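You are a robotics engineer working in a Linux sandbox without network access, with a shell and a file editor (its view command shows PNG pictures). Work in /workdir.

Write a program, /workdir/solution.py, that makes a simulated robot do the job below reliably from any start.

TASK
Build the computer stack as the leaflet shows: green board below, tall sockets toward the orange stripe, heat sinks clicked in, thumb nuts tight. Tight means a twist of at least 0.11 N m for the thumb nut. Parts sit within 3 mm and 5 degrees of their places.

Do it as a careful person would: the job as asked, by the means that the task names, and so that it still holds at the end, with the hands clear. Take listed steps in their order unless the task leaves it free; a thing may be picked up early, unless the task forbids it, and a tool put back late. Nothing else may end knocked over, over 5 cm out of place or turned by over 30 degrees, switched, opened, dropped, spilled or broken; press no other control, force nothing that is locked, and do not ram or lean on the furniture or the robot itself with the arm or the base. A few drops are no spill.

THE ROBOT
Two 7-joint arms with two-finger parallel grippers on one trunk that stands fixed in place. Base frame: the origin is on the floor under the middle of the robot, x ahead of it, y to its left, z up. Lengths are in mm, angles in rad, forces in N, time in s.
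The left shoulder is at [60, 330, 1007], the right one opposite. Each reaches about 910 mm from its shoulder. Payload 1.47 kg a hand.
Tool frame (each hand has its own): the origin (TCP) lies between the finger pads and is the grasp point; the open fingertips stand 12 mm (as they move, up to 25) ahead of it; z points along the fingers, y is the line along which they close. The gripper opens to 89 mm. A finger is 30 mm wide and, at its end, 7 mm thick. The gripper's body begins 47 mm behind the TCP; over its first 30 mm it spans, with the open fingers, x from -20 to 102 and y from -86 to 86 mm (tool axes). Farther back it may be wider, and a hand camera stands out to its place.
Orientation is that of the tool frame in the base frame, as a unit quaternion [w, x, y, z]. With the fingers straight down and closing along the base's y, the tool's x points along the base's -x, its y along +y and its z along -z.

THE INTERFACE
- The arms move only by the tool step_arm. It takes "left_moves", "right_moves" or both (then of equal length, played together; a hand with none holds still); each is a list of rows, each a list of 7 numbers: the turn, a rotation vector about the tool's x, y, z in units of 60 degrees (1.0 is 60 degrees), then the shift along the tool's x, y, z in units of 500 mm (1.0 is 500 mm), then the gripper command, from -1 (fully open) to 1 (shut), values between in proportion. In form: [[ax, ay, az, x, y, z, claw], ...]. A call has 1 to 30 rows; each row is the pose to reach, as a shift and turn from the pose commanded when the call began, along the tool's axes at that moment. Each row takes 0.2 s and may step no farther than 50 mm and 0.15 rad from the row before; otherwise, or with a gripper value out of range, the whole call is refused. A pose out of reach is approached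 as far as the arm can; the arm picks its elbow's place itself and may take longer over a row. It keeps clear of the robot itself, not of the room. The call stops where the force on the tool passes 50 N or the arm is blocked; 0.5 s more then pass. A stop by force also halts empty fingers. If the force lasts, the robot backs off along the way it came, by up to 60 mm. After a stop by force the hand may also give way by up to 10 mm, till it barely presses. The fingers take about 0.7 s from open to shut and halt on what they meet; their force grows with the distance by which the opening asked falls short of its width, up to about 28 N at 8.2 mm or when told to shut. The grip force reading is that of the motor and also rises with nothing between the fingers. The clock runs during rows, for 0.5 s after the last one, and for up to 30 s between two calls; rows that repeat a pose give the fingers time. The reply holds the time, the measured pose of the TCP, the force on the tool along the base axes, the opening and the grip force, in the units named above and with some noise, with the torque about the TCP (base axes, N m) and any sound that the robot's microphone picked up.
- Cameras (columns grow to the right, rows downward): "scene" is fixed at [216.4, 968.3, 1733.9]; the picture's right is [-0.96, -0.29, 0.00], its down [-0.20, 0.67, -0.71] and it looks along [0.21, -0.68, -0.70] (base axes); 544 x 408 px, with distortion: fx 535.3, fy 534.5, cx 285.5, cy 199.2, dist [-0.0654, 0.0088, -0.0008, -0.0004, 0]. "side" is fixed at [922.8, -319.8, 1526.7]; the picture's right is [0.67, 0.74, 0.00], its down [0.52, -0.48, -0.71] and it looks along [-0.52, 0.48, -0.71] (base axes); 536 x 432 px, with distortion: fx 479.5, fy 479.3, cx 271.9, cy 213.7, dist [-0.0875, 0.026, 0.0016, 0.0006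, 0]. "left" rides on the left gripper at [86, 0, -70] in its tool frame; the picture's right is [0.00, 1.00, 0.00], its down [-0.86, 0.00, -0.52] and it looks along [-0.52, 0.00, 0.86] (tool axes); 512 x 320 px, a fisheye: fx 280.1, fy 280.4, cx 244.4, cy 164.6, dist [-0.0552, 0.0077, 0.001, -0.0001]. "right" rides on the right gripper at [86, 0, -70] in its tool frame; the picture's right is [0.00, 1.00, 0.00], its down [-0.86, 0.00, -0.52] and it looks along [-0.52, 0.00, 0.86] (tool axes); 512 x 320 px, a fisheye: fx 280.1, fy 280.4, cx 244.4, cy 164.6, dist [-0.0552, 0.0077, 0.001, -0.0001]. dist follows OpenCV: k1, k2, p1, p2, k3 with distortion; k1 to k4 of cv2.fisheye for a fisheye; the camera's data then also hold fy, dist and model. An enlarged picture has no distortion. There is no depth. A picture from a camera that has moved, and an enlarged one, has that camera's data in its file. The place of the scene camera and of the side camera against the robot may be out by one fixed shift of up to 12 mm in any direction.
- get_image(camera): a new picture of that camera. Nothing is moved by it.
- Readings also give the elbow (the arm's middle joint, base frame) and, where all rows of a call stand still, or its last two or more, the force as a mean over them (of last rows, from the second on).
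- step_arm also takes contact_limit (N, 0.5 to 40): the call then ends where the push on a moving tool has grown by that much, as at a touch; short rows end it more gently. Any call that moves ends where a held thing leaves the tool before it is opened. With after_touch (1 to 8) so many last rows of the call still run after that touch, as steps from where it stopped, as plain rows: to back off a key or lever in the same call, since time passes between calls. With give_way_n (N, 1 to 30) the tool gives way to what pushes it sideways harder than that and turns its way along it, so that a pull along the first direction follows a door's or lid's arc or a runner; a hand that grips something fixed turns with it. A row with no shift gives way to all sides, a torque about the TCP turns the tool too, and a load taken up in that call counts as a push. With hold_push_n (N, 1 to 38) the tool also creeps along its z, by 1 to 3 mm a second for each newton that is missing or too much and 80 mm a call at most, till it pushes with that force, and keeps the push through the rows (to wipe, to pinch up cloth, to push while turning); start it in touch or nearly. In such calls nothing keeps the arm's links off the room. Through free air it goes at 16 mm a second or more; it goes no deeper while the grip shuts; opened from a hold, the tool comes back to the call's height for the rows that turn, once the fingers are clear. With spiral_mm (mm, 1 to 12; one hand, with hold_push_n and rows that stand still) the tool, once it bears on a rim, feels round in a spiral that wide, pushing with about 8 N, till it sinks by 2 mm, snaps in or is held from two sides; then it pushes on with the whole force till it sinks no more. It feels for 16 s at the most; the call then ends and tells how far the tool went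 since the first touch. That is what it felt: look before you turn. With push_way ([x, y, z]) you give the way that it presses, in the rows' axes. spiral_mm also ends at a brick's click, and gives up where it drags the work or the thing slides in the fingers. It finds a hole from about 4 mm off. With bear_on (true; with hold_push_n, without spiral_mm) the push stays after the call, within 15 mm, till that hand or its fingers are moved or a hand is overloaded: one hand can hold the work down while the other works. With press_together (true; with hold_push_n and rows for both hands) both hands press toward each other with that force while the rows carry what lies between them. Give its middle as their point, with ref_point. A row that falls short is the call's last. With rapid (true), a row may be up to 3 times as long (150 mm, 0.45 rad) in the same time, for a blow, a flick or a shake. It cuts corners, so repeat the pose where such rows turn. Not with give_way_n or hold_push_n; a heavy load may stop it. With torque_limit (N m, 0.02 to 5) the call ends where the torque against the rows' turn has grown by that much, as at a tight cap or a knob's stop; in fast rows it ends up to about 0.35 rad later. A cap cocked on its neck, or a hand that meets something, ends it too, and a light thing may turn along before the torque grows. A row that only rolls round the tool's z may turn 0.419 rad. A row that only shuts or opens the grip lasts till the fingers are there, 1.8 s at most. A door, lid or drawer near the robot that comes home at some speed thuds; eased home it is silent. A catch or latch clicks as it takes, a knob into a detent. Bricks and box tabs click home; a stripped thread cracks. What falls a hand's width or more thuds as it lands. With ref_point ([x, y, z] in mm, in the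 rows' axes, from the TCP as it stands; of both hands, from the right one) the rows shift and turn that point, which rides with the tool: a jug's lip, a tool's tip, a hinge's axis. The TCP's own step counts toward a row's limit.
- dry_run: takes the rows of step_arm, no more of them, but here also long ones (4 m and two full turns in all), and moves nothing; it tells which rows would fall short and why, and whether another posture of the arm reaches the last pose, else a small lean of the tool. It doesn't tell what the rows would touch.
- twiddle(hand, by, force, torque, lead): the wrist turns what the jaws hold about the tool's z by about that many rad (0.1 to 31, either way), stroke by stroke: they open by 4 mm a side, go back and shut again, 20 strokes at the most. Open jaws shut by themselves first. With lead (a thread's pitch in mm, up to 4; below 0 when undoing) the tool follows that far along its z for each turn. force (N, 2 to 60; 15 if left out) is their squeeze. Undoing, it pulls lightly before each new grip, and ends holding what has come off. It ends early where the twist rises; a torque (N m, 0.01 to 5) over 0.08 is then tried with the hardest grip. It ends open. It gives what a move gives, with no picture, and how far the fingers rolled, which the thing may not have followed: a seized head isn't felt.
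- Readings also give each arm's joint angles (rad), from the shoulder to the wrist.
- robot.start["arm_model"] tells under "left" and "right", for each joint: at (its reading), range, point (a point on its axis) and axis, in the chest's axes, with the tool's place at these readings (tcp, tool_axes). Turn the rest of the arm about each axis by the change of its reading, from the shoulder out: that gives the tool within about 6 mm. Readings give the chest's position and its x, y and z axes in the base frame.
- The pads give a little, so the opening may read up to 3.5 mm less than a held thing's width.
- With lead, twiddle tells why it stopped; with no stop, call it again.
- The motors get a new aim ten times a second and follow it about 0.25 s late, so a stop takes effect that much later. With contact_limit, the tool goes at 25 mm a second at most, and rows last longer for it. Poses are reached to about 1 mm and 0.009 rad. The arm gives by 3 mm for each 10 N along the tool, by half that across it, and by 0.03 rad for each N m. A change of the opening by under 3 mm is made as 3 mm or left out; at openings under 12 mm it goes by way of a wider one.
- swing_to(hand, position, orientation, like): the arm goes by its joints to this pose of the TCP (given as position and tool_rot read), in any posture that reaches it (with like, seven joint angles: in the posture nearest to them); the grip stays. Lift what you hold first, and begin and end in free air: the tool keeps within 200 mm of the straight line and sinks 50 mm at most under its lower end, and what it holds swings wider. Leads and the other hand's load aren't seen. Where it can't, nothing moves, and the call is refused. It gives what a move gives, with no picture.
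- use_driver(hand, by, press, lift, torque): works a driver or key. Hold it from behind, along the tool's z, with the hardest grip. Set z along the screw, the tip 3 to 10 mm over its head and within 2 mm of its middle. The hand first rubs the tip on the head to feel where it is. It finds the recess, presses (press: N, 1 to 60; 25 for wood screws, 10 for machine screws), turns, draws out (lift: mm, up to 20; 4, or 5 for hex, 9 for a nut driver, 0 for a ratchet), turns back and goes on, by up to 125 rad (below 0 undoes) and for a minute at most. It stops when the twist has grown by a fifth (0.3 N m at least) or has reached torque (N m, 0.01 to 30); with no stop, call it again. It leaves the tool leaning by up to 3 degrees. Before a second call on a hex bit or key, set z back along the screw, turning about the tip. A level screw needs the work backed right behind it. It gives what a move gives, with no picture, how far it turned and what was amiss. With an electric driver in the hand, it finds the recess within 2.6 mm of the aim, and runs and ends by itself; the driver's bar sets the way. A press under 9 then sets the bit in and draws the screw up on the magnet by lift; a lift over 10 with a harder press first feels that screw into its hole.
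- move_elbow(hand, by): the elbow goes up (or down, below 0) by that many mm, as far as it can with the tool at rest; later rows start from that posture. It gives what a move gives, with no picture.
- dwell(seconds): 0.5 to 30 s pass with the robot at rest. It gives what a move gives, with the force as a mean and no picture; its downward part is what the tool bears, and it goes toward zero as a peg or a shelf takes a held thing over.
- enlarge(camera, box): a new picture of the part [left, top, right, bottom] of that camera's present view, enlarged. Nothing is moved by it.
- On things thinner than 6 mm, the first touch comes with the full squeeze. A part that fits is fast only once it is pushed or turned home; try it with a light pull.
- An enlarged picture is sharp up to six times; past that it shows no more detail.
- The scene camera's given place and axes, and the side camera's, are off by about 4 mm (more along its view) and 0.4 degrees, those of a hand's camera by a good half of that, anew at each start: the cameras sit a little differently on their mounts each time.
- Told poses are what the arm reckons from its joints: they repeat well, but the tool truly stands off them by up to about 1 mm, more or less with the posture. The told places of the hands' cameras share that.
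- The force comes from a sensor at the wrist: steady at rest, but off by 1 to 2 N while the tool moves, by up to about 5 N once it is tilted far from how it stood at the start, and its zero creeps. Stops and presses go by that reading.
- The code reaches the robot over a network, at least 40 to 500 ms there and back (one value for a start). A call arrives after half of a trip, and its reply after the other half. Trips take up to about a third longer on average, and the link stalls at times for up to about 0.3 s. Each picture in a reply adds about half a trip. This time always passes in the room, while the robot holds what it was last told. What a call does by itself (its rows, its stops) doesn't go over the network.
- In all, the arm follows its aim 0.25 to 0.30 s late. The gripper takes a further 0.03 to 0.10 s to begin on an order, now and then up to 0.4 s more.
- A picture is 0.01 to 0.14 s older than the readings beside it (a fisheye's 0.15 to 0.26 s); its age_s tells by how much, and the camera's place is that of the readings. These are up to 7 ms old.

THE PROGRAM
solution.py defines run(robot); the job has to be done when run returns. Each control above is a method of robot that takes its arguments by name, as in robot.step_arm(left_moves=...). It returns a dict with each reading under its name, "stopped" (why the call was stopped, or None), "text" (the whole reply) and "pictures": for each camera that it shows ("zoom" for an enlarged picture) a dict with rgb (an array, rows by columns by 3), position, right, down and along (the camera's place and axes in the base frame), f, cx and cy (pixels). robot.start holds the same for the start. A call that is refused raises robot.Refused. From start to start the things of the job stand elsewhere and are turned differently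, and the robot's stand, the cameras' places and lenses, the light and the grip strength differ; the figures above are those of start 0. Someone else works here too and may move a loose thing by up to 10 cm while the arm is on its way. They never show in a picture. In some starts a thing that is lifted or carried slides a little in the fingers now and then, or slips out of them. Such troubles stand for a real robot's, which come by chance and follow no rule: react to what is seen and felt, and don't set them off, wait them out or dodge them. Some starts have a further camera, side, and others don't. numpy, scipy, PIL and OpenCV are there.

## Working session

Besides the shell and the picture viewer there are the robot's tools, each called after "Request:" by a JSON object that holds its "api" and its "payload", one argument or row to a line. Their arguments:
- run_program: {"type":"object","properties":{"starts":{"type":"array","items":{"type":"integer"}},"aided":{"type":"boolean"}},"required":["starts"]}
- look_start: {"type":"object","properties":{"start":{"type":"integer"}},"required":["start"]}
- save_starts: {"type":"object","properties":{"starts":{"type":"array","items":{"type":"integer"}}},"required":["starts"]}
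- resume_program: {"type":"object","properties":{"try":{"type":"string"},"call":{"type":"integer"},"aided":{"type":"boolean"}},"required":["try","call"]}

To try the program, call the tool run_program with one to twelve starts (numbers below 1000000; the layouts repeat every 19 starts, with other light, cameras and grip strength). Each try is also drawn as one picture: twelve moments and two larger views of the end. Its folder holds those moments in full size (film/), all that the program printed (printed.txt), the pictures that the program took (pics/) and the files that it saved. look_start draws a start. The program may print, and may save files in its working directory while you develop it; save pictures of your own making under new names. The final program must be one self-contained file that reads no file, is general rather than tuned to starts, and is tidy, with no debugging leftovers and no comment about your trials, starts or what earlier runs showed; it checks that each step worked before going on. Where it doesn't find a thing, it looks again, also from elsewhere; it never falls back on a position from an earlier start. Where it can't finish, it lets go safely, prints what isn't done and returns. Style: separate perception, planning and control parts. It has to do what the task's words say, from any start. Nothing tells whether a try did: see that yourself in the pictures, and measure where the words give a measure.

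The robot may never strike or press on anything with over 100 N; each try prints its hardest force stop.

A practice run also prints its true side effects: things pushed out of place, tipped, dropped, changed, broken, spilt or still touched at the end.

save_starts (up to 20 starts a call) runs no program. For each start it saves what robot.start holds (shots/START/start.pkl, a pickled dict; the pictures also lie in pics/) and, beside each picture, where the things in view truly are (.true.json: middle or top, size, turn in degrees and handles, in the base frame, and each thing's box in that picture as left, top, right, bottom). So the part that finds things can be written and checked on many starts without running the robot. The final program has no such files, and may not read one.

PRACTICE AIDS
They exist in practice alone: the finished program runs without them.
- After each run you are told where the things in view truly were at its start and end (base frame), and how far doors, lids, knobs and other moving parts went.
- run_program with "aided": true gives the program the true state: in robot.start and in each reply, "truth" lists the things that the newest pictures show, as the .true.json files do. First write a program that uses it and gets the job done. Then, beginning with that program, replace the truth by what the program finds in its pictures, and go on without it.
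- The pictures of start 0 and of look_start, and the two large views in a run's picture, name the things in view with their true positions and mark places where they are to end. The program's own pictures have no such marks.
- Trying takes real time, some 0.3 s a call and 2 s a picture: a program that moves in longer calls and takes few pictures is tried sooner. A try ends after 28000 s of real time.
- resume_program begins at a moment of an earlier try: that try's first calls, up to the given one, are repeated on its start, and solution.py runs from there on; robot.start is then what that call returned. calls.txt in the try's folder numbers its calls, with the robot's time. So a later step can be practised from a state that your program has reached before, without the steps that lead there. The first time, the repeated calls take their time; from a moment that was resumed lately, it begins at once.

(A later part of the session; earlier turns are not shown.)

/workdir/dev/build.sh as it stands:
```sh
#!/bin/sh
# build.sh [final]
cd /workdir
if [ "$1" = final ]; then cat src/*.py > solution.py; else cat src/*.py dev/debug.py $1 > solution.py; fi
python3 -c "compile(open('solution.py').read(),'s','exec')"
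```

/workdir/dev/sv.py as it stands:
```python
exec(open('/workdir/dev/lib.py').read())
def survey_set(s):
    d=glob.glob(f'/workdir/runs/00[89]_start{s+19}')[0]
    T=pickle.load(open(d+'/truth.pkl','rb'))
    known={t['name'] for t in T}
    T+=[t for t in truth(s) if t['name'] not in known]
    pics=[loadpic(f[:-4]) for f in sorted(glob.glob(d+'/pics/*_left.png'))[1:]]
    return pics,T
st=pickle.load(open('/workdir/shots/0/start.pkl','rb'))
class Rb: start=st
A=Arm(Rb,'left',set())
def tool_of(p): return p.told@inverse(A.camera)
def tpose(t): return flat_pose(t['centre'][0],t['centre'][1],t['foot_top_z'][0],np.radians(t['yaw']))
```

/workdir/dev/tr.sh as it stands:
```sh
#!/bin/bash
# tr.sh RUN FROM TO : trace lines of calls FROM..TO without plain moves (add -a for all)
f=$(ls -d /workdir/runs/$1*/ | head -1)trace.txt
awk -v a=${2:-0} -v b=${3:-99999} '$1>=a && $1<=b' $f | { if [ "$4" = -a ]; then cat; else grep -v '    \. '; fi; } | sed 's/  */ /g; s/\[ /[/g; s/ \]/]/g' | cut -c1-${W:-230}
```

```bash
cd /workdir; cat -n src/f_control.py; cat dev/drops.py; cat dev/debug.py
```

```text
     1	# ======================================================================================
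     2	# Control: one arm with its gripper and camera
     3	# ======================================================================================
     4	
     5	class Trouble(Exception):
     6	    """A step did not work."""
     7	
     8	
     9	class Arm:
    10	    def __init__(self, robot, side, heard):
    11	        self.robot, self.side, self.heard = robot, side, heard
    12	        self.claw = -1.0
    13	        self.load = None    # the held part as a thing in the tool frame
    14	        self.stuck = False
    15	        self.read(robot.start)
    16	        self.model = ArmModel(robot.start, side)
    17	        self.lens = Picture(robot.start["pictures"][side])
    18	        self.camera = inverse(self.tool) @ self.lens.told
    19	        self.mount = np.eye(4)
    20	        self.calibrated = False
    21	
    22	    def read(self, reply):
    23	        w, x, y, z = reply[f"{self.side}_tool_rot"]
    24	        self.tool = make_pose(reply[f"{self.side}_position"],
    25	                              Rotation.from_quat([x, y, z, w]).as_rotvec())
    26	        self.opening = reply[f"{self.side}_width"]
    27	        self.twist = reply[f"{self.side}_torque"][2]
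    28	        self.joints = np.array(reply[f"{self.side}_joint angles"])
    29	        self.heard.update(re.findall(r"\w+", str(reply.get("heard") or "")))
    30	        return reply
    31	
    32	    def play(self, poses, **options):
    33	        """Runs through poses given in the base frame; tells why it stopped, if it did."""
    34	        steps = [inverse(self.tool) @ pose for pose in poses]
    35	        rows = [[*(turn_of(step) / (np.pi / 3)), *(step[:3, 3] / 500), self.claw] for step in steps]
    36	        moves = {f"{self.side}_moves": np.array(rows).tolist()}
    37	        return self.read(self.robot.step_arm(**moves, **options))["stopped"]
    38	
    39	    def move(self, target, stride=35.0, **options):
    40	        """Goes in a straight line, turning the way that the wrist allows."""
    41	        for _ in range(6):
    42	            poses = self.model.path(self.tool, self.joints, target, stride)
    43	            if len(poses) <= 18:
    44	                return self.play(poses + ([] if options else [target]), **options)
    45	            stop = self.play(poses[:18], **options)
    46	            if stop:
    47	                return stop
    48	        return "the arm does not get there"
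    49	
    50	    def go(self, target, stride=35.0, **options):
    51	        """A move through free air, which has to arrive."""
    52	        if np.less(gap(self.tool, target), (0.7, 0.01)).all():
    53	            return
    54	        for _ in range(3):
    55	            stop = self.move(target, stride, **options)
    56	            if stop:
    57	                raise Trouble(stop)
    58	            if np.less(gap(self.tool, target), (3.5, 0.03)).all():
    59	                return
    60	        self.stuck = True
    61	        raise Trouble("the arm does not get there")
    62	
    63	    def lift_elbow(self):
    64	        """Brings the elbow back up if it has drifted to one side."""
    65	        if abs(self.joints[2]) > 0.8:
    66	            with contextlib.suppress(self.robot.Refused):
    67	                self.read(self.robot.move_elbow(hand=self.side, by=150))
    68	
    69	    def wound_up(self):
    70	        """Whether the arm is stuck, or its shoulder has turned toward the end of its range."""
    71	        return self.stuck or abs(self.joints[0]) > 2.1 or (self.load is None and abs(self.joints[2]) > 1.5)
    72	
    73	    def unwind(self, target):
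    74	        """Goes up to a pose in free air, and there swings into the posture with the shoulder half way."""
    75	        self.stuck = False
    76	        self.move(raised(self.tool, np.clip(target[2, 3] - self.tool[2, 3], 1, 150)))
    77	        self.move(target)
    78	        x, y, z, w = Rotation.from_matrix(target[:3, :3]).as_quat().tolist()
    79	        with contextlib.suppress(self.robot.Refused):
    80	            self.read(self.robot.swing_to(hand=self.side, position=target[:3, 3].tolist(),
    81	                                          orientation=[w, x, y, z], like=[0, 0, 0, 2.0, 0, 1.2, 0]))
    82	
    83	    def settle(self, target, points=((0, 0, 0),), tolerance=0.3):
    84	        """Corrects the pose until these points of the tool are in place, seen from above.
    85	
    86	        The joints ignore very small steps, so each correction goes up a little and comes back.
    87	        """
    88	        for attempt in range(8):
    89	            error = apply(self.tool, points) - apply(target, points)
    90	            off = np.linalg.norm(error[:, :2], axis=1).max()
    91	            if off < tolerance + 0.04 * attempt and np.abs(error[:, 2]).max() < 1:
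    92	                return
    93	            step, share = inverse(self.tool) @ target, 1.0 if np.abs(error).max() > 1.3 else 0.6
    94	            aim = self.tool @ make_pose(step[:3, 3] * share, turn_of(step) * share)
    95	            stop = self.play([raised(aim, 3)] * 2 + [aim] * 2)
    96	            if stop:
    97	                raise Trouble(stop)
    98	
    99	    def lower(self, target, limit, stride=2.0):
   100	        """Goes to a pose, or till it touches something; tells whether it touched."""
   101	        return bool(self.move(target, stride, contact_limit=limit))
   102	
   103	    def press(self, force, way, stride):
   104	        """Pushes slowly down, till the force has grown by this much or the way is gone."""
   105	        count = int(np.ceil(way / stride))
   106	        self.play([raised(self.tool, -stride * (row + 1)) for row in range(count)], contact_limit=force)
   107	
   108	    @property
   109	    def load_pose(self):
   110	        return self.tool @ self.load.pose
   111	
   112	    def hold(self, kind, pose):
   113	        """Notes that the fingers hold a part at this pose of the base frame."""
   114	        self.load = Thing(kind, inverse(self.tool) @ pose)
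   115	
   116	    def shift_load_along_sight(self, rise):
   117	        """Corrects the held part's height; where it shows in the picture stays the same."""
   118	        kind, pose = self.load.kind, self.load_pose
   119	        sight = apply(pose, kind.shape.middle()) - (self.tool @ self.camera @ self.mount)[:3, 3]
   120	        self.hold(kind, shifted(pose, sight * rise / sight[2]))
   121	
   122	    def open_to(self, opening):
   123	        self.load = None
   124	        self.claw = float(np.clip(1 - 2 * opening / FULL_OPENING, -1, 1))
   125	        self.play([self.tool] * 2)
   126	
   127	    def shut(self):
   128	        self.claw = 1.0
   129	        self.play([self.tool] * 3)
   130	
   131	    def twiddle(self, **arguments):
   132	        reply = self.read(self.robot.twiddle(hand=self.side, **arguments))
   133	        self.claw = float(np.clip(1 - 2 * self.opening / FULL_OPENING, -1, 1))
   134	        return reply
   135	
   136	    def body(self):
   137	        """The shapes that ride on the tool."""
   138	        return [(hand_shape(round(self.opening)), np.eye(4))] + ([self.load.solid] if self.load else [])
   139	
   140	    def picture(self, data, with_load):
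   141	        body = self.body() if with_load else self.body()[:1]
   142	        return Picture(data, self.mount, [(shape, self.tool @ pose) for shape, pose in body])
   143	
   144	    def look(self):
   145	        return self.picture(self.robot.get_image(camera=self.side)["pictures"][self.side], True)
   146	
   147	    def look_at(self, points, with_load=True):
   148	        """An enlarged picture that holds these points, as far as they are in view."""
   149	        pixels = self.lens.project(points, self.tool @ self.camera @ self.mount)
   150	        size = np.array([self.lens.width, self.lens.height])
   151	        low = np.clip(np.floor(pixels.min(axis=0)), 0, size - 40)
   152	        high = np.clip(np.ceil(pixels.max(axis=0)), low + 40, size)
   153	        reply = self.robot.enlarge(camera=self.side, box=[int(v) for v in (*low, *high)])
   154	        return self.picture(reply["pictures"]["zoom"], with_load)
   155	
   156	

# dev: lets parts fall on purpose to practise the recovery
_ins=Builder.insert
def _insert(s,step,goal):
    if 'drop' not in _S:
        rng=_S['rng']=np.random.default_rng(int(abs(s.scene.base[0,3]*1000+s.scene.base[1,3]*77)))
        _S['drop']=[rng.choice(['green board','purple board']),rng.choice(['lower heat sink','upper heat sink']),'sleeve %d'%rng.integers(1,5),'thumb nut %d'%rng.integers(1,5)]
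        _S['move']=[rng.choice([x.name for x in leaflet_steps()])]
    if step.name in _S['move']:
        _S['move'].remove(step.name); rng=_S['rng']; old=s.scene.base
        s.scene.base=shifted(turned(old,(0,0,rng.normal(0,.2))),(*ring(rng.uniform(15,100),1,rng.uniform(0,7))[0],0)); goal=s.scene.base@inverse(old)@goal
        print(step.name,'DEV base belief moved',(s.scene.base-old)[:2,3])
    if step.name in _S['drop']:
        _S['drop'].remove(step.name); rng=_S['rng']
        arm=s.arm; target=raised(goal,step.mouth-step.seat[2]+20)@inverse(arm.load.pose)
        route=s.planner.route(arm.model,arm.tool,arm.joints,target,arm.body())
        if rng.random()<0.35: poses=arm.model.path(arm.tool,arm.joints,route[0],35.); how='lift'
        else:
            arm.go(route[0]); poses=arm.model.path(arm.tool,arm.joints,route[-1],35.)[:28]; how='way'
        k=rng.integers(len(poses)); poses=(poses+poses[-1:]*2)[:k+2]; op=float(np.clip(1-2*(arm.opening+5)/88.8,-1,1))
        steps=[inverse(arm.tool)@p for p in poses]
        rows=[[*(turn_of(t)/(np.pi/3)),*(t[:3,3]/500),1.0 if i<k else op] for i,t in enumerate(steps)]
        arm.read(arm.robot.step_arm(**{arm.side+'_moves':np.array(rows).tolist()}))
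        arm.shut(); raise Trouble('DEV %s %d'%(how,k))
    return _ins(s,step,goal)
Builder.insert=_insert


# ---------------- development only ----------------
import traceback, time as _time, pickle as _pickle
np.set_printoptions(precision=2,suppress=True,linewidth=200)
_T=open('trace.txt','w'); _S={'n':0,'t':0,'depth':0}
def pp(pose): return '%s%s'%(pose[:3,3],np.degrees(Rotation.from_matrix(pose[:3,:3]).as_euler('xyz')))
def TR(*a): print('%4d %6.1f'%(_S['n'],_S['t']),*a,file=_T,flush=True)
class _Robot:
    def __init__(s,r): s._r=r; s.start=r.start; s.Refused=r.Refused
    def __getattr__(s,k):
        def f(**a):
            r=getattr(s._r,k)(**a); _S['n']+=1; _S['t']=r.get('t',_S['t'])
            side=a.get('hand') or ('left' if 'left_moves' in a else 'right' if 'right_moves' in a else None)
            if side and side+'_elbow' in r:
                _S['elbow']=min(_S.get('elbow',9999),r[side+'_elbow'][2]); _S['q3']=max(_S.get('q3',0),abs(r[side+'_joint angles'][2]))
                o={x:(np.round(y,2).tolist() if x=='push_way' else y) for x,y in a.items() if not x.endswith('_moves') and x!='hand'}
                ex={x:y for x,y in r.items() if not x.startswith(('left','right','chest','stopped')) and x not in('text','truth','pictures','t')}
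                TR('   ' if (o or ex or r['stopped']) else '   .',side[0],k[:4],len(a.get(side+'_moves',())),o or '',np.array(r[side+'_position']),'F',np.array(r[side+'_ft_force']),'Tz',r[side+'_torque'][2],'w',r[side+'_width'],'q %.1f %.1f %.1f/%.1f e%.0f'%(*r[side+'_joint angles'][:3],r[side+'_joint angles'][6],r[side+'_elbow'][2]),(r['stopped'] or '').replace('the force on the tool changed by as much as was asked','TOUCH').split('; the commanded')[0],ex or '')
            return r
        return f
def _name(x):
    for k in('BASE','BOARD','SINK','SLEEVE','NUT','HOLDER','REST'):
        if globals()[k] is x: return k
    return 'STACK'
def _wrapfit(name):
    g=globals()[name]
    def f(pic,shape,guess,*a,**k):
        _S['depth']+=1; t0=_time.process_time()
        try: r=g(pic,shape,guess,*a,**k)
        finally: _S['depth']-=1
        if not _S['depth'] and r.score>0.3:
            g0=guess[0] if isinstance(guess,list) else guess
            TR('  ',name,_name(shape),'%.2f'%r.score,pp(r.pose),'d',r.pose[:3,3]-g0[:3,3],'%.1fs'%(_time.process_time()-t0))
        return r
    globals()[name]=f
_wrapfit('match'); _wrapfit('fit_pose')
def _wrapm(cls,name,show=lambda s,a,r:''):
    if not hasattr(cls,name): return
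    g=getattr(cls,name)
    def f(s,*a,**k):
        TR('>',name,*[getattr(x,'name','') for x in a])
        try: r=g(s,*a,**k)
        except Trouble as e: TR('!!',name,e); raise
        x=show(s,a,r)
        if x: TR('<',name,x)
        return r
    setattr(cls,name,f)
def _tr(s,a,r): return 'None' if r is None else '%s cost %.1f tip %s at %s -> %s'%('L' if r.model.shoulder[1]>0 else 'R',r.cost,getattr(r.grip,'tip',None) or r.grip.point,pp(r.thing.pose@r.hold),'' if r.goal is None else pp(r.goal@r.hold))
for _n in('next_transfer','redirect'): _wrapm(Planner,_n,_tr)
for _n in('first_look','refind_stack','bring','secure','take','insert','click','tighten','put_down','take_stock','free_hand','change_hands','overlook','look_for_parts'): _wrapm(Builder,_n)
_fm=fit_mount
def fit_mount(*a):
    r=_fm(*a); TR('< mount',r and pp(r[0])+pp(r[1])); return r
_wrapm(Builder,'find_stray')
_wrapm(Builder,'feel_bench',lambda s,a,r:'%.1f'%s.scene.bench)
_wrapm(Builder,'survey',lambda s,a,r:'; '.join('%s %s'%(t.kind.name[:6],t.pose[:3,3].round()) for t in s.scene.things))
_wrapm(Builder,'check_load',lambda s,a,r:pp(s.arm.load.pose))
_wrapm(Builder,'seen_height',lambda s,a,r:'%.1f'%r)
for _n in('twist_borne','centre_on_nut'): _wrapm(Builder,_n,lambda s,a,r:'%.2f'%r)
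_lh=Builder.load_height
def _load_height(s,goal):
    t=pp(inverse(goal)@s.arm.load_pose)
    if t!=_S.get('lh'): TR('   load in goal',t)
    _S['lh']=t; return _lh(s,goal)
Builder.load_height=_load_height
_run=run
def run(robot):
    try: _run(_Robot(robot))
    except Exception:
        TR(traceback.format_exc()); print(traceback.format_exc()[-600:])
    print('elbow',_S.get('elbow'),_S.get('q3'))
def resumed(robot,layout):
    st=dict(_pickle.load(open(f'/workdir/shots/{layout}/start.pkl','rb'))); am=st['arm_model']
    st.update(robot.start); st['arm_model']=robot.start.get('arm_model',am)
    st['pictures']={s:robot.get_image(camera=s)['pictures'][s] for s in('left','right')}
    r=_Robot(robot); r.start=st; return r

def _dump(name,obj):
    ids={id(v):k for k,v in globals().items() if isinstance(v,(Kind,Shape)) or (isinstance(v,type) and v.__module__==Kind.__module__)}
    class P(_pickle.Pickler):
        def persistent_id(s,o): return ids.get(id(o))
    with open(name,'wb') as f: P(f).dump(obj)
def _load(name):
    class U(_pickle.Unpickler):
        def persistent_load(s,k): return globals()[k]
    return U(open(name,'rb')).load()
def _light(scene):
    import copy
    sc=copy.copy(scene); sc.overviews=[(v.picture,v.bench) for v in scene.overviews]; return sc
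_rs=recognise_stray
def recognise_stray(pictures,scene,kind,spot):
    _dump('stray_%d.pkl'%_S['n'],(pictures,_light(scene),kind,spot)); t0=_time.process_time()
    _S['depth']+=1
    try: r=_rs(pictures,scene,kind,spot)
    finally: _S['depth']-=1
    TR('   stray',kind.name,spot,r and pp(r.pose),'%.1fs'%(_time.process_time()-t0)); return r
_ds=Builder.do_step
def _do_step(s,step,again):
    _dump('state_%d.pkl'%_S['n'],({k:v for k,v in vars(s.scene).items() if k!='overviews'},[(a.side,a.mount,a.calibrated,a.claw,a.load) for a in (s.arm,s.idle)]))
    return _ds(s,step,again)
Builder.do_step=_do_step
def restore(robot,layout,path):
    robot=resumed(robot,layout); B=Builder(robot); sc,arms=_load(path); vars(B.scene).update(sc)
    if arms[0][0]!=B.arm.side: B.arm,B.idle=B.idle,B.arm
    for a,v in zip((B.arm,B.idle),arms): _,a.mount,a.calibrated,a.claw,a.load=v
    return robot,B
```

```bash
cd /workdir; python3 dev/plan.py 2>&1 | tail -22 | cut -c1-170; dev/build.sh dev/drops.py; cat dev/ev.sh; cp -r src snap/src_033
```

```text
 0 [6, 6] L0.6   L1.5   L1.2   L1.2   L1.2   L1.2   L0.4   L1.6   L1.1   L0.1   L0.1   L0.9   2.9s
 1 [6, 6] L0.5   L1.7   L1.2   L1.2   L1.3   R2.7   R0.1   R3.3   R1.1   R0.1   R0.1   R0.9   2.3s
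 2 [6, 6] L0.5   L1.6   L1.2   L1.2   L1.2   L1.2   L0.3   L1.5   L1.1   L0.1   L0.1   L0.9   2.7s
 3 [6, 6] L0.5   L1.6   L1.2   L1.2   L1.2   L1.2   L0.3   L1.6   L1.1   L0.1   L0.2   L0.8   2.9s
 4 [6, 6] L0.5   R3.2   R1.2   R1.2   R1.2   R1.2   L3.1   L6.7/11 L1.1   L1.7   L0.7   L0.9   3.1s
 5 [6, 6] L0.7   L1.7   L1.2   L1.2   L1.2   L1.2   L0.5   L1.7   L1.1   L0.2   L0.1   L0.8   3.1s
 6 [6, 6] L0.8   L1.7   L1.2   L1.2   L1.2   L1.2   L0.5   L1.7   L1.1   L0.2   L0.1   L0.9   2.8s
 7 [6, 6] L0.4   L1.5   L1.2   L1.2   L1.2   L1.2   L0.3   L1.5   L1.1   L0.1   L0.1   L0.8   2.9s
 8 [6, 6] L0.7   L1.5   L1.2   L1.2   L1.2   L1.2   L0.4   L1.5   L1.1   L0.1   L0.1   L0.9   2.9s
 9 [6, 6] L5.5/11 L5.1/11 L1.2   L1.2   L1.2   L1.2   NONE   L7.8/20 L1.1   L0.0   L0.1   L0.9   2.7s
10 [6, 6] L0.5   L1.7   L1.2   L1.2   L1.2   L1.2   L0.3   L2.2   L1.1   L0.2   L0.2   L0.9   3.3s
11 [6, 6] L0.9   L1.6   L1.2   L1.2   L1.2   L1.2   L0.6   L1.7   L1.1   L0.1   L0.2   L0.8   2.9s
12 [6, 6] L1.0   R3.1   R1.2   R1.2   R1.2   R1.2   L2.3   R3.8   R1.1   R0.1   R0.1   R0.9   2.7s
13 [6, 6] L0.5   L1.7   L1.2   L1.2   L1.2   L1.2   L0.3   R3.1   R1.1   R0.0   R0.0   R0.8   2.7s
14 [6, 6] L0.7   L1.7   L1.2   L1.2   L1.2   L1.2   L0.5   L1.7   L1.1   L0.3   L0.2   L0.8   3.0s
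15 [6, 6] L0.6   L1.5   L1.2   L1.2   L1.2   L1.2   L0.4   L1.6   L1.1   L0.1   L0.1   L0.9   2.7s
16 [6, 6] L0.4   L1.6   L1.2   L1.2   L1.2   L1.2   L0.3   L1.7   L1.1   L0.1   L0.2   L0.9   2.8s
17 [6, 6] L1.1   L1.7   L1.2   L1.2   L1.2   L1.2   L0.7   R3.0   R1.1   R0.1   R0.0   R0.9   2.7s
18 [6, 6] L1.6   L1.5   L1.2   L1.2   L1.2   L1.2   L1.0   L1.5   L1.1   L0.1   L0.1   L0.9   2.8s
#!/bin/bash
# ev.sh RUN FROM TO: the events of a trace
W=${W:-170} /workdir/dev/tr.sh $1 $2 $3 | grep -v "BASE\|STACK\|fit_pose\|REST\|HOLDER\|> free\|> overl\|> seen_h\|!! bring\|> look\|> survey\|contact_limit': 8\|> next_tr\|> check_load\|> redirect\|> take \|> bring\|load in goal\|move 0" | awk '!/match/ || $5>0.6'
```

Request:
{"api": "run_program", "payload": {
  "starts": [76,77,80,85,88,90,91,94]
}}

```text
start 76: the program ran to its end; ended at 782 s after 560 calls; force stops 0; side effects: none; picture: runs/033_start76/film.png
truly, at the start (base frame, mm): stack base middle [432.0, 106.0, 772.0], turned 138.0 degrees; green circuit board middle [387.0, 251.0, 765.0], turned -92.0 degrees; purple circuit board middle [487.0, 248.0, 765.0], turned -92.0 degrees; brass sleeve middle [304.0, -46.0, 763.0], turned -80.0 degrees; brass sleeve middle [347.0, -38.0, 763.0], turned -80.0 degrees; brass sleeve middle [390.0, -31.0, 763.0], turned -80.0 degrees; brass sleeve middle [434.0, -23.0, 763.0], turned -80.0 degrees; heat sink middle [512.0, -11.0, 748.0], turned 131.0 degrees; heat sink middle [638.0, 115.0, 748.0], turned -76.0 degrees; thumb nut middle [311.0, -91.0, 760.0], turned 100.0 degrees; thumb nut middle [355.0, -84.0, 760.0], turned 100.0 degrees; thumb nut middle [398.0, -76.0, 760.0], turned 100.0 degrees; thumb nut middle [442.0, -69.0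, 760.0], turned 100.0 degrees; board rest middle [437.0, 250.0, 748.0], turned -92.0 degrees; peg holder middle [373.0, -57.0, 748.0], turned -80.0 degrees; folded orange t-shirt middle [395.0, 445.0, 771.0], turned -89.0 degrees
truly, at the end (base frame, mm): stack base middle [432.0, 106.0, 772.0], turned 138.0 degrees; green circuit board middle [432.0, 106.0, 770.0], turned 138.0 degrees; purple circuit board middle [487.0, 248.0, 765.0], turned -92.0 degrees; brass sleeve middle [387.0, 114.0, 779.0], turned -62.0 degrees; brass sleeve middle [445.0, 62.0, 779.0], turned -62.0 degrees; brass sleeve middle [477.0, 98.0, 779.0], turned -63.0 degrees; brass sleeve middle [483.0, -51.0, 745.0], turned -133.0 degrees; heat sink middle [433.0, 105.0, 773.0], turned 138.0 degrees; heat sink middle [638.0, 115.0, 748.0], turned -76.0 degrees; thumb nut middle [311.0, -91.0, 760.0], turned 100.0 degrees; thumb nut middle [355.0, -84.0, 760.0], turned 100.0 degrees; thumb nut middle [398.0, -76.0, 760.0], turned 100.0 degrees; thumb nut middle [442.0, -69.0, 760.0], turned 100.0 degrees; folded orange t-shirt middle [395.0, 445.0, 771.0], turned -89.0 degrees; folded orange t-shirt middle [405.0, 450.0, 750.0], turned -91.0 degrees; board rest middle [437.0, 250.0, 748.0], turned -92.0 degrees
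sleeve 4 DEV base belief moved [ 49.51 -68.31]
sleeve 4: DEV lift 1
sleeve 4: the sleeve is not where it was
sleeve 4: the sleeve is not where it was
sleeve 4: the sleeve is not where it was
sleeve 4: the sleeve is not where it was
sleeve 4: the sleeve is not where it was
sleeve 4: the sleeve is not where it was
Not done: sleeve 4, purple board, upper heat sink, thumb nut 1, thumb nut 2, thumb nut 3, thumb nut 4
elbow 1202.1 0.871

start 77: the program ran to its end; ended at 2413 s after 1150 calls; force stops 0; side effects: none; picture: runs/033_start77/film.png
truly, at the start (base frame, mm): stack base middle [538.0, 2.0, 772.0], turned -122.0 degrees; green circuit board middle [388.0, 172.0, 765.0], turned -89.0 degrees; purple circuit board middle [488.0, 174.0, 765.0], turned -89.0 degrees; brass sleeve middle [442.0, -144.0, 763.0], turned -93.0 degrees; brass sleeve middle [486.0, -147.0, 763.0], turned -93.0 degrees; brass sleeve middle [530.0, -149.0, 763.0], turned -93.0 degrees; brass sleeve middle [574.0, -152.0, 763.0], turned -93.0 degrees; heat sink middle [403.0, 19.0, 748.0], turned 163.0 degrees; heat sink middle [632.0, -146.0, 748.0], turned -18.0 degrees; thumb nut middle [439.0, -190.0, 760.0], turned 87.0 degrees; thumb nut middle [483.0, -193.0, 760.0], turned 87.0 degrees; thumb nut middle [527.0, -195.0, 760.0], turned 87.0 degrees; thumb nut middle [571.0, -198.0, 760.0], turned 87.0 degrees; board rest middle [438.0, 174.0, 748.0], turned -89.0 degrees; folded orange t-shirt middle [445.0, 345.0, 771.0], turned -89.0 degrees; folded orange t-shirt middle [455.0, 350.0, 750.0], turned -91.0 degrees
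truly, at the end (base frame, mm): stack base middle [537.0, 0.0, 772.0], turned -122.0 degrees; green circuit board middle [537.0, -1.0, 770.0], turned -122.0 degrees; purple circuit board middle [538.0, 0.0, 801.0], turned -122.0 degrees; brass sleeve middle [536.0, -46.0, 779.0], turned -59.0 degrees; brass sleeve middle [579.0, 20.0, 779.0], turned -64.0 degrees; brass sleeve middle [538.0, 45.0, 779.0], turned 6.0 degrees; brass sleeve middle [496.0, -20.0, 779.0], turned -89.0 degrees; heat sink middle [537.0, 0.0, 773.0], turned -32.0 degrees; heat sink middle [538.0, 0.0, 805.0], turned -32.0 degrees; thumb nut middle [496.0, -20.0, 807.0], turned 136.0 degrees; thumb nut middle [538.0, 46.0, 807.0], turned 84.0 degrees; thumb nut middle [578.0, 20.0, 807.0], turned 92.0 degrees; thumb nut middle [537.0, -46.0, 807.0], turned 67.0 degrees; folded orange t-shirt middle [445.0, 345.0, 771.0], turned -89.0 degrees; folded orange t-shirt middle [455.0, 350.0, 750.0], turned -91.0 degrees; orange t-shirt middle [427.0, 636.0, 766.0], its own corners (two of the hem, then the upper outer ends) [[410.0, 644.0, 741.0], [444.0, 586.0, 741.0], [466.0, 549.0, 745.0], [361.0, 709.0, 741.0]], the middle of its top edge [428.0, 521.0, 741.0], 24% lying open
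lower heat sink: DEV way 0
sleeve 3: DEV way 2
purple board: DEV way 3
purple board: no purple board can be taken
thumb nut 1: stopped in row 4 (right hand): the held thing left the tool; the commanded pose is now the measured one
thumb nut 3 DEV base belief moved [ 31.33 -15.94]
thumb nut 4: DEV lift 1
elbow 1131.0 1.079

start 80: the program ran to its end; ended at 2221 s after 937 calls; force stops 0; side effects: none; picture: runs/033_start80/film.png
truly, at the start (base frame, mm): stack base middle [601.0, -10.0, 772.0], turned 128.0 degrees; green circuit board middle [646.0, 163.0, 765.0], turned -141.0 degrees; purple circuit board middle [709.0, 85.0, 765.0], turned -141.0 degrees; brass sleeve middle [387.0, 2.0, 763.0], turned -135.0 degrees; brass sleeve middle [418.0, -29.0, 763.0], turned -135.0 degrees; brass sleeve middle [449.0, -60.0, 763.0], turned -135.0 degrees; brass sleeve middle [481.0, -91.0, 763.0], turned -135.0 degrees; heat sink middle [756.0, 28.0, 748.0], turned 51.0 degrees; heat sink middle [653.0, -108.0, 748.0], turned 164.0 degrees; thumb nut middle [355.0, -30.0, 760.0], turned 45.0 degrees; thumb nut middle [386.0, -62.0, 760.0], turned 45.0 degrees; thumb nut middle [417.0, -93.0, 760.0], turned 45.0 degrees; thumb nut middle [448.0, -124.0, 760.0], turned 45.0 degrees; peg holder middle [418.0, -61.0, 748.0], turned -135.0 degrees; board rest middle [678.0, 124.0, 748.0], turned -141.0 degrees
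truly, at the end (base frame, mm): stack base middle [602.0, -10.0, 772.0], turned 128.0 degrees; green circuit board middle [603.0, -10.0, 770.0], turned 128.0 degrees; purple circuit board middle [603.0, -10.0, 801.0], turned 128.0 degrees; brass sleeve middle [608.0, -56.0, 778.0], turned -167.0 degrees; brass sleeve middle [646.0, -27.0, 779.0], turned -150.0 degrees; brass sleeve middle [598.0, 36.0, 779.0], turned -162.0 degrees; brass sleeve middle [559.0, 6.0, 779.0], turned -122.0 degrees; heat sink middle [603.0, -11.0, 805.0], turned 38.0 degrees; heat sink middle [604.0, -10.0, 773.0], turned -142.0 degrees; thumb nut middle [560.0, 6.0, 807.0], turned 76.0 degrees; thumb nut middle [607.0, -56.0, 807.0], turned -27.0 degrees; thumb nut middle [598.0, 35.0, 807.0], turned 50.0 degrees; thumb nut middle [645.0, -26.0, 807.0], turned -29.0 degrees
green board: DEV way 8
lower heat sink: DEV lift 1
sleeve 3: DEV lift 0
purple board DEV base belief moved [-37.31  -1.49]
thumb nut 1: DEV way 3
elbow 1109.9 1.36

start 85: the program ran to its end; ended at 3002 s after 1472 calls; force stops 0; side effects: none; picture: runs/033_start85/film.png
truly, at the start (base frame, mm): stack base middle [597.0, 108.0, 772.0], turned 142.0 degrees; green circuit board middle [752.0, 148.0, 765.0], turned -122.0 degrees; purple circuit board middle [837.0, 94.0, 765.0], turned -122.0 degrees; brass sleeve middle [496.0, 23.0, 763.0], turned -126.0 degrees; brass sleeve middle [531.0, -3.0, 763.0], turned -126.0 degrees; brass sleeve middle [567.0, -29.0, 763.0], turned -126.0 degrees; brass sleeve middle [602.0, -55.0, 763.0], turned -126.0 degrees; heat sink middle [734.0, 37.0, 748.0], turned -102.0 degrees; heat sink middle [755.0, -20.0, 748.0], turned -111.0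 degrees; thumb nut middle [468.0, -15.0, 760.0], turned 54.0 degrees; thumb nut middle [504.0, -40.0, 760.0], turned 54.0 degrees; thumb nut middle [540.0, -66.0, 760.0], turned 54.0 degrees; thumb nut middle [575.0, -92.0, 760.0], turned 54.0 degrees; peg holder middle [535.0, -35.0, 748.0], turned -126.0 degrees
truly, at the end (base frame, mm): stack base middle [598.0, 108.0, 772.0], turned 143.0 degrees; green circuit board middle [598.0, 108.0, 770.0], turned 143.0 degrees; purple circuit board middle [598.0, 108.0, 801.0], turned 143.0 degrees; brass sleeve middle [552.0, 112.0, 779.0], turned -104.0 degrees; brass sleeve middle [615.0, 66.0, 779.0], turned -133.0 degrees; brass sleeve middle [581.0, 151.0, 779.0], turned -109.0 degrees; brass sleeve middle [643.0, 104.0, 778.0], turned -115.0 degrees; heat sink middle [598.0, 108.0, 773.0], turned -127.0 degrees; heat sink middle [598.0, 108.0, 805.0], turned -37.0 degrees; thumb nut middle [614.0, 66.0, 807.0], turned 17.0 degrees; thumb nut middle [581.0, 151.0, 807.0], turned -89.0 degrees; thumb nut middle [643.0, 104.0, 807.0], turned -5.0 degrees; thumb nut middle [552.0, 113.0, 807.0], turned 56.0 degrees
green board: DEV way 9
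green board: the fingers did not close on the green board
green board: the green board is not where it was
sleeve 4: DEV lift 0
upper heat sink: DEV way 2
upper heat sink: stopped in row 4 (left hand): the held thing left the tool; the commanded pose is now the measured one
thumb nut 2: DEV lift 2
thumb nut 4: stopped in row 7 (left hand): the held thing left the tool; the commanded pose is now the measured one
thumb nut 4 DEV base belief moved [  2.4  -17.59]
thumb nut 4: the part is no longer where it was in the fingers
elbow 983.2 2.194

start 88: the program ran to its end; ended at 2505 s after 1172 calls; force stops 0; side effects: st nut2 on the floor; picture: runs/033_start88/film.png
truly, at the start (base frame, mm): stack base middle [522.0, 56.0, 772.0], turned -96.0 degrees; green circuit board middle [590.0, 198.0, 765.0], turned -139.0 degrees; purple circuit board middle [656.0, 123.0, 765.0], turned -139.0 degrees; brass sleeve middle [377.0, 26.0, 763.0], turned -154.0 degrees; brass sleeve middle [396.0, -14.0, 763.0], turned -154.0 degrees; brass sleeve middle [416.0, -53.0, 763.0], turned -154.0 degrees; brass sleeve middle [435.0, -93.0, 763.0], turned -154.0 degrees; heat sink middle [686.0, -52.0, 748.0], turned -128.0 degrees; heat sink middle [623.0, -95.0, 748.0], turned -91.0 degrees; thumb nut middle [335.0, 6.0, 760.0], turned 26.0 degrees; thumb nut middle [355.0, -34.0, 760.0], turned 26.0 degrees; thumb nut middle [374.0, -73.0, 760.0], turned 26.0 degrees; thumb nut middle [394.0, -113.0, 760.0], turned 26.0 degrees; board rest middle [623.0, 161.0, 748.0], turned -139.0 degrees; peg holder middle [385.0, -44.0, 748.0], turned -154.0 degrees; folded orange t-shirt middle [771.0, 283.0, 771.0], turned -134.0 degrees
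truly, at the end (base frame, mm): stack base middle [524.0, 57.0, 772.0], turned -97.0 degrees; green circuit board middle [525.0, 57.0, 770.0], turned -97.0 degrees; purple circuit board middle [525.0, 57.0, 801.0], turned -97.0 degrees; brass sleeve middle [553.0, 93.0, 779.0], turned -150.0 degrees; brass sleeve middle [505.0, 98.0, 779.0], turned 31.0 degrees; brass sleeve middle [496.0, 21.0, 779.0], turned -161.0 degrees; brass sleeve middle [544.0, 16.0, 779.0], turned -161.0 degrees; heat sink middle [525.0, 58.0, 805.0], turned -7.0 degrees; heat sink middle [525.0, 58.0, 773.0], turned -97.0 degrees; thumb nut middle [552.0, 93.0, 807.0], turned 142.0 degrees; thumb nut middle [505.0, 99.0, 807.0], turned 52.0 degrees; thumb nut middle [649.0, -473.0, 9.0], turned 39.0 degrees; thumb nut middle [543.0, 16.0, 807.0], turned -14.0 degrees
sleeve 3: DEV lift 1
purple board: DEV lift 2
upper heat sink: DEV lift 2
thumb nut 1 DEV base belief moved [-42.45  40.27]
thumb nut 1: DEV lift 0
thumb nut 3: it turns too hard, or the strokes slip, at about 0.04 N m
thumb nut 4: the thumb nut is not where it was
thumb nut 4: no thumb nut can be taken
thumb nut 4: no thumb nut can be taken
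thumb nut 4: no thumb nut can be taken
thumb nut 4: the thumb nut is not where it was
thumb nut 4: no thumb nut can be taken
thumb nut 4: no thumb nut can be taken
Not done: thumb nut 4
elbow 1122.0 1.068

start 90: the program ran to its end; ended at 727 s after 540 calls; force stops 0; side effects: none; picture: runs/033_start90/film.png
truly, at the start (base frame, mm): stack base middle [374.0, 101.0, 772.0], turned 35.0 degrees; green circuit board middle [338.0, 245.0, 765.0], turned -81.0 degrees; purple circuit board middle [437.0, 261.0, 765.0], turned -81.0 degrees; brass sleeve middle [313.0, -26.0, 763.0], turned -99.0 degrees; brass sleeve middle [356.0, -32.0, 763.0], turned -99.0 degrees; brass sleeve middle [400.0, -39.0, 763.0], turned -99.0 degrees; brass sleeve middle [443.0, -45.0, 763.0], turned -99.0 degrees; heat sink middle [513.0, 42.0, 748.0], turned 101.0 degrees; heat sink middle [570.0, 75.0, 748.0], turned -162.0 degrees; thumb nut middle [306.0, -71.0, 760.0], turned 81.0 degrees; thumb nut middle [349.0, -78.0, 760.0], turned 81.0 degrees; thumb nut middle [393.0, -84.0, 760.0], turned 81.0 degrees; thumb nut middle [436.0, -91.0, 760.0], turned 81.0 degrees; board rest middle [387.0, 254.0, 748.0], turned -81.0 degrees; peg holder middle [374.0, -58.0, 748.0], turned -99.0 degrees; folded orange t-shirt middle [395.0, 445.0, 771.0], turned -89.0 degrees
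truly, at the end (base frame, mm): stack base middle [374.0, 102.0, 772.0], turned 34.0 degrees; green circuit board middle [375.0, 102.0, 770.0], turned 34.0 degrees; purple circuit board middle [437.0, 261.0, 765.0], turned -81.0 degrees; brass sleeve middle [393.0, 144.0, 779.0], turned -64.0 degrees; brass sleeve middle [328.0, 99.0, 779.0], turned -3.0 degrees; brass sleeve middle [355.0, 60.0, 779.0], turned -79.0 degrees; brass sleeve middle [419.0, -48.0, 753.0], turned -73.0 degrees; heat sink middle [513.0, 42.0, 748.0], turned 101.0 degrees; heat sink middle [374.0, 102.0, 773.0], turned -146.0 degrees; thumb nut middle [306.0, -71.0, 760.0], turned 81.0 degrees; thumb nut middle [349.0, -78.0, 760.0], turned 81.0 degrees; thumb nut middle [393.0, -84.0, 760.0], turned 81.0 degrees; thumb nut middle [436.0, -91.0, 760.0], turned 81.0 degrees; folded orange t-shirt middle [395.0, 445.0, 771.0], turned -89.0 degrees; folded orange t-shirt middle [405.0, 450.0, 750.0], turned -91.0 degrees; board rest middle [387.0, 254.0, 748.0], turned -81.0 degrees
green board: DEV lift 1
sleeve 2 DEV base belief moved [ 41.81 -32.72]
sleeve 4: DEV way 0
sleeve 4: the sleeve is not where it was
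sleeve 4: the sleeve is not where it was
sleeve 4: the sleeve is not where it was
sleeve 4: the sleeve is not where it was
sleeve 4: the sleeve is not where it was
sleeve 4: the sleeve is not where it was
Not done: sleeve 4, purple board, upper heat sink, thumb nut 1, thumb nut 2, thumb nut 3, thumb nut 4
elbow 1165.9 1.131

start 91: the program ran to its end; ended at 1889 s after 733 calls; force stops 0; side effects: none; picture: runs/033_start91/film.png
truly, at the start (base frame, mm): stack base middle [557.0, 140.0, 772.0], turned 145.0 degrees; green circuit board middle [433.0, 300.0, 765.0], turned -89.0 degrees; purple circuit board middle [533.0, 301.0, 765.0], turned -89.0 degrees; brass sleeve middle [388.0, -7.0, 763.0], turned -87.0 degrees; brass sleeve middle [432.0, -5.0, 763.0], turned -87.0 degrees; brass sleeve middle [476.0, -2.0, 763.0], turned -87.0 degrees; brass sleeve middle [520.0, 0.0, 763.0], turned -87.0 degrees; heat sink middle [611.0, 278.0, 748.0], turned 127.0 degrees; heat sink middle [328.0, 2.0, 748.0], turned 108.0 degrees; thumb nut middle [391.0, -53.0, 760.0], turned 93.0 degrees; thumb nut middle [435.0, -51.0, 760.0], turned 93.0 degrees; thumb nut middle [479.0, -48.0, 760.0], turned 93.0 degrees; thumb nut middle [523.0, -45.0, 760.0], turned 93.0 degrees; peg holder middle [456.0, -26.0, 748.0], turned -87.0 degrees; board rest middle [483.0, 301.0, 748.0], turned -89.0 degrees; folded orange t-shirt middle [445.0, 495.0, 771.0], turned -89.0 degrees
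truly, at the end (base frame, mm): stack base middle [556.0, 139.0, 772.0], turned 144.0 degrees; green circuit board middle [556.0, 139.0, 770.0], turned 144.0 degrees; purple circuit board middle [556.0, 139.0, 801.0], turned 144.0 degrees; brass sleeve middle [510.0, 142.0, 779.0], turned -58.0 degrees; brass sleeve middle [539.0, 181.0, 779.0], turned -112.0 degrees; brass sleeve middle [602.0, 135.0, 778.0], turned -64.0 degrees; brass sleeve middle [574.0, 96.0, 779.0], turned -96.0 degrees; heat sink middle [556.0, 138.0, 805.0], turned 144.0 degrees; heat sink middle [557.0, 138.0, 773.0], turned 144.0 degrees; thumb nut middle [538.0, 181.0, 807.0], turned 132.0 degrees; thumb nut middle [573.0, 97.0, 807.0], turned 58.0 degrees; thumb nut middle [510.0, 142.0, 807.0], turned 142.0 degrees; thumb nut middle [602.0, 136.0, 807.0], turned 24.0 degrees; folded orange t-shirt middle [445.0, 495.0, 771.0], turned -89.0 degrees; folded orange t-shirt middle [455.0, 499.0, 750.0], turned -91.0 degrees; board rest middle [483.0, 301.0, 748.0], turned -89.0 degrees
green board: DEV lift 1
sleeve 4: DEV way 1
upper heat sink: DEV way 4
thumb nut 2 DEV base belief moved [-35.21 -48.99]
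thumb nut 4: DEV way 4
elbow 1207.2 0.871

start 94: the program ran to its end; ended at 1816 s after 860 calls; force stops 0; side effects: none; picture: runs/033_start94/film.png
truly, at the start (base frame, mm): stack base middle [575.0, 61.0, 772.0], turned 122.0 degrees; green circuit board middle [341.0, 165.0, 765.0], turned -84.0 degrees; purple circuit board middle [441.0, 176.0, 765.0], turned -84.0 degrees; brass sleeve middle [280.0, -86.0, 763.0], turned -97.0 degrees; brass sleeve middle [324.0, -92.0, 763.0], turned -97.0 degrees; brass sleeve middle [368.0, -97.0, 763.0], turned -97.0 degrees; brass sleeve middle [411.0, -102.0, 763.0], turned -97.0 degrees; heat sink middle [345.0, 32.0, 748.0], turned 113.0 degrees; heat sink middle [461.0, -13.0, 748.0], turned -122.0 degrees; thumb nut middle [275.0, -132.0, 760.0], turned 83.0 degrees; thumb nut middle [319.0, -137.0, 760.0], turned 83.0 degrees; thumb nut middle [362.0, -142.0, 760.0], turned 83.0 degrees; thumb nut middle [406.0, -147.0, 760.0], turned 83.0 degrees; board rest middle [391.0, 171.0, 748.0], turned -84.0 degrees; peg holder middle [343.0, -117.0, 748.0], turned -97.0 degrees; stack leaflet middle [810.0, 63.0, 873.0], turned -83.0 degrees
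truly, at the end (base frame, mm): stack base middle [574.0, 61.0, 772.0], turned 121.0 degrees; green circuit board middle [574.0, 62.0, 770.0], turned 122.0 degrees; purple circuit board middle [575.0, 61.0, 801.0], turned 121.0 degrees; brass sleeve middle [615.0, 40.0, 779.0], turned -125.0 degrees; brass sleeve middle [575.0, 107.0, 779.0], turned -96.0 degrees; brass sleeve middle [533.0, 82.0, 778.0], turned -95.0 degrees; brass sleeve middle [574.0, 15.0, 779.0], turned -93.0 degrees; heat sink middle [575.0, 60.0, 805.0], turned 31.0 degrees; heat sink middle [574.0, 62.0, 773.0], turned -58.0 degrees; thumb nut middle [574.0, 106.0, 807.0], turned 68.0 degrees; thumb nut middle [615.0, 40.0, 807.0], turned 10.0 degrees; thumb nut middle [574.0, 15.0, 807.0], turned 77.0 degrees; thumb nut middle [533.0, 81.0, 807.0], turned -129.0 degrees; folded orange t-shirt middle [395.0, 395.0, 771.0], turned -89.0 degrees; folded orange t-shirt middle [405.0, 400.0, 750.0], turned -91.0 degrees; orange t-shirt middle [377.0, 686.0, 766.0], its own corners (two of the hem, then the upper outer ends) [[360.0, 694.0, 741.0], [394.0, 636.0, 741.0], [416.0, 599.0, 745.0], [311.0, 759.0, 741.0]], the middle of its top edge [378.0, 571.0, 741.0], 24% lying open
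green board: DEV lift 0
sleeve 3: DEV lift 2
sleeve 4 DEV base belief moved [22.4  16.97]
upper heat sink: DEV lift 0
thumb nut 2: DEV lift 0
elbow 1103.1 1.082
```

```bash
cd /workdir; grep -n "DEV\|!! " runs/033_start76/trace.txt | head -20; dev/ev.sh 033_start76 225 330 | cut -c1-190 | head -70
```

```text
397: 250  365.2 !! bring DEV lift 1
496: 341  512.3 !! take the sleeve is not where it was
497: 341  512.3 !! bring the sleeve is not where it was
569: 383  561.9 !! take the sleeve is not where it was
570: 383  561.9 !! bring the sleeve is not where it was
650: 429  619.5 !! take the sleeve is not where it was
651: 429  619.5 !! bring the sleeve is not where it was
724: 472  674.0 !! take the sleeve is not where it was
725: 472  674.0 !! bring the sleeve is not where it was
792: 511  718.9 !! take the sleeve is not where it was
793: 511  718.9 !! bring the sleeve is not where it was
869: 554  771.7 !! take the sleeve is not where it was
870: 554  771.7 !! bring the sleeve is not where it was
 228 334.6 l step 18 {'contact_limit': 6} [478.2 97.4 847.5] F [0.1 0.3 0.] Tz 0.0 w 10.3 q 0.9 0.2 -0.4/-0.3 e1284 stopped in row 5 (left hand): TOUCH 
 229 337.2 l step 10 {'contact_limit': 7} [478. 97.1 843.9] F [0.3 0.1 0.] Tz 0.0 w 10.3 q 0.9 0.2 -0.4/-0.3 e1283 
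 230 341.5 l step 18 {'contact_limit': 4} [477.2 97.4 808.5] F [0.1 0.1 0.] Tz 0.02 w 10.3 q 0.8 0.3 -0.3/-0.3 e1274 
 231 342.7 l step 2 {'contact_limit': 4} [477.3 97.2 807.1] F [-0.6 0.5 0.3] Tz 0.01 w 10.3 q 0.8 0.3 -0.3/-0.3 e1274 stopped in row 2 (left hand): TOUCH 
 232 342.7 < check_load [-0.37 -0.02 42.78][-179.54 -0.09 -60.26]
 232 342.7 > secure sleeve 3
 236 345.8 < seen_height 1.0
 236 345.8 < next_transfer L cost 1.2 tip (0, 0, 18) at [432.98 -24.1 791.62][-180. 0. -30.] -> [418.58 149.34 807.22][180. 0. -11.31]
 243 355.4 match SLEEVE 0.98 [434.03 -23.83 750.3][0.13 0.29 -0.] d [1.05 0.27 1.48] 0.0s
 245 359.2 l step 5 {'contact_limit': 5} [433.2 -23.5 791.9] F [0.5 0.4 0.2] Tz 0.01 w 20.9 q 1.0 0.4 -0.3/0.1 e1255 
 250 365.2 > take_stock sleeve 4
 256 372.5 > refind_stack
 266 387.4 < seen_height inf
 271 396.8 match BOARD 0.88 [486.07 248.55 757.83][0.02 0.01 -91.44] d [-4.29 -17.28 17.] 2.8s
 275 396.8 match NUT 0.95 [398.9 -75.93 748.82][-0. -0.01 0.] d [2.38 6.14 -0.] 0.0s
 276 396.8 match NUT 0.96 [442.19 -68.3 748.82][-0. -0. 0.] d [0.64 5.94 -0.] 0.0s
 277 396.8 match NUT 0.97 [355.6 -83.55 748.82][-0. -0.01 0.] d [2.15 4.39 -0.] 0.0s
 278 396.8 match NUT 0.94 [312.28 -91.16 748.82][0. -0. 0.] d [3.86 6.57 -0.] 0.0s
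 280 396.8 match SINK 0.83 [637.45 116.24 740.82][0.01 -0.03 13.9] d [7.18 -8.12 -0.] 0.2s
 307 435.4 < survey purple [486. 249. 758.]; board [436. 250. 741.]; peg ho [373. -57. 741.]; thumb [399. -76. 749.]; thumb [442. -68. 749.]; thumb [356. -84. 749.]; thum
 307 435.4 > find_stray sleeve 
 316 451.6 stray sleeve [432.9 -23.4 755.82] [493.55 -60.95 745.68][89.9 -11.92 -132.28] 1.2s
 316 451.6 < next_transfer R cost 26.0 tip (0, 0, 15) at [473.74 -42.92 770.67][180. 31.51 137.7] -> 
 316 451.6 > change_hands
```

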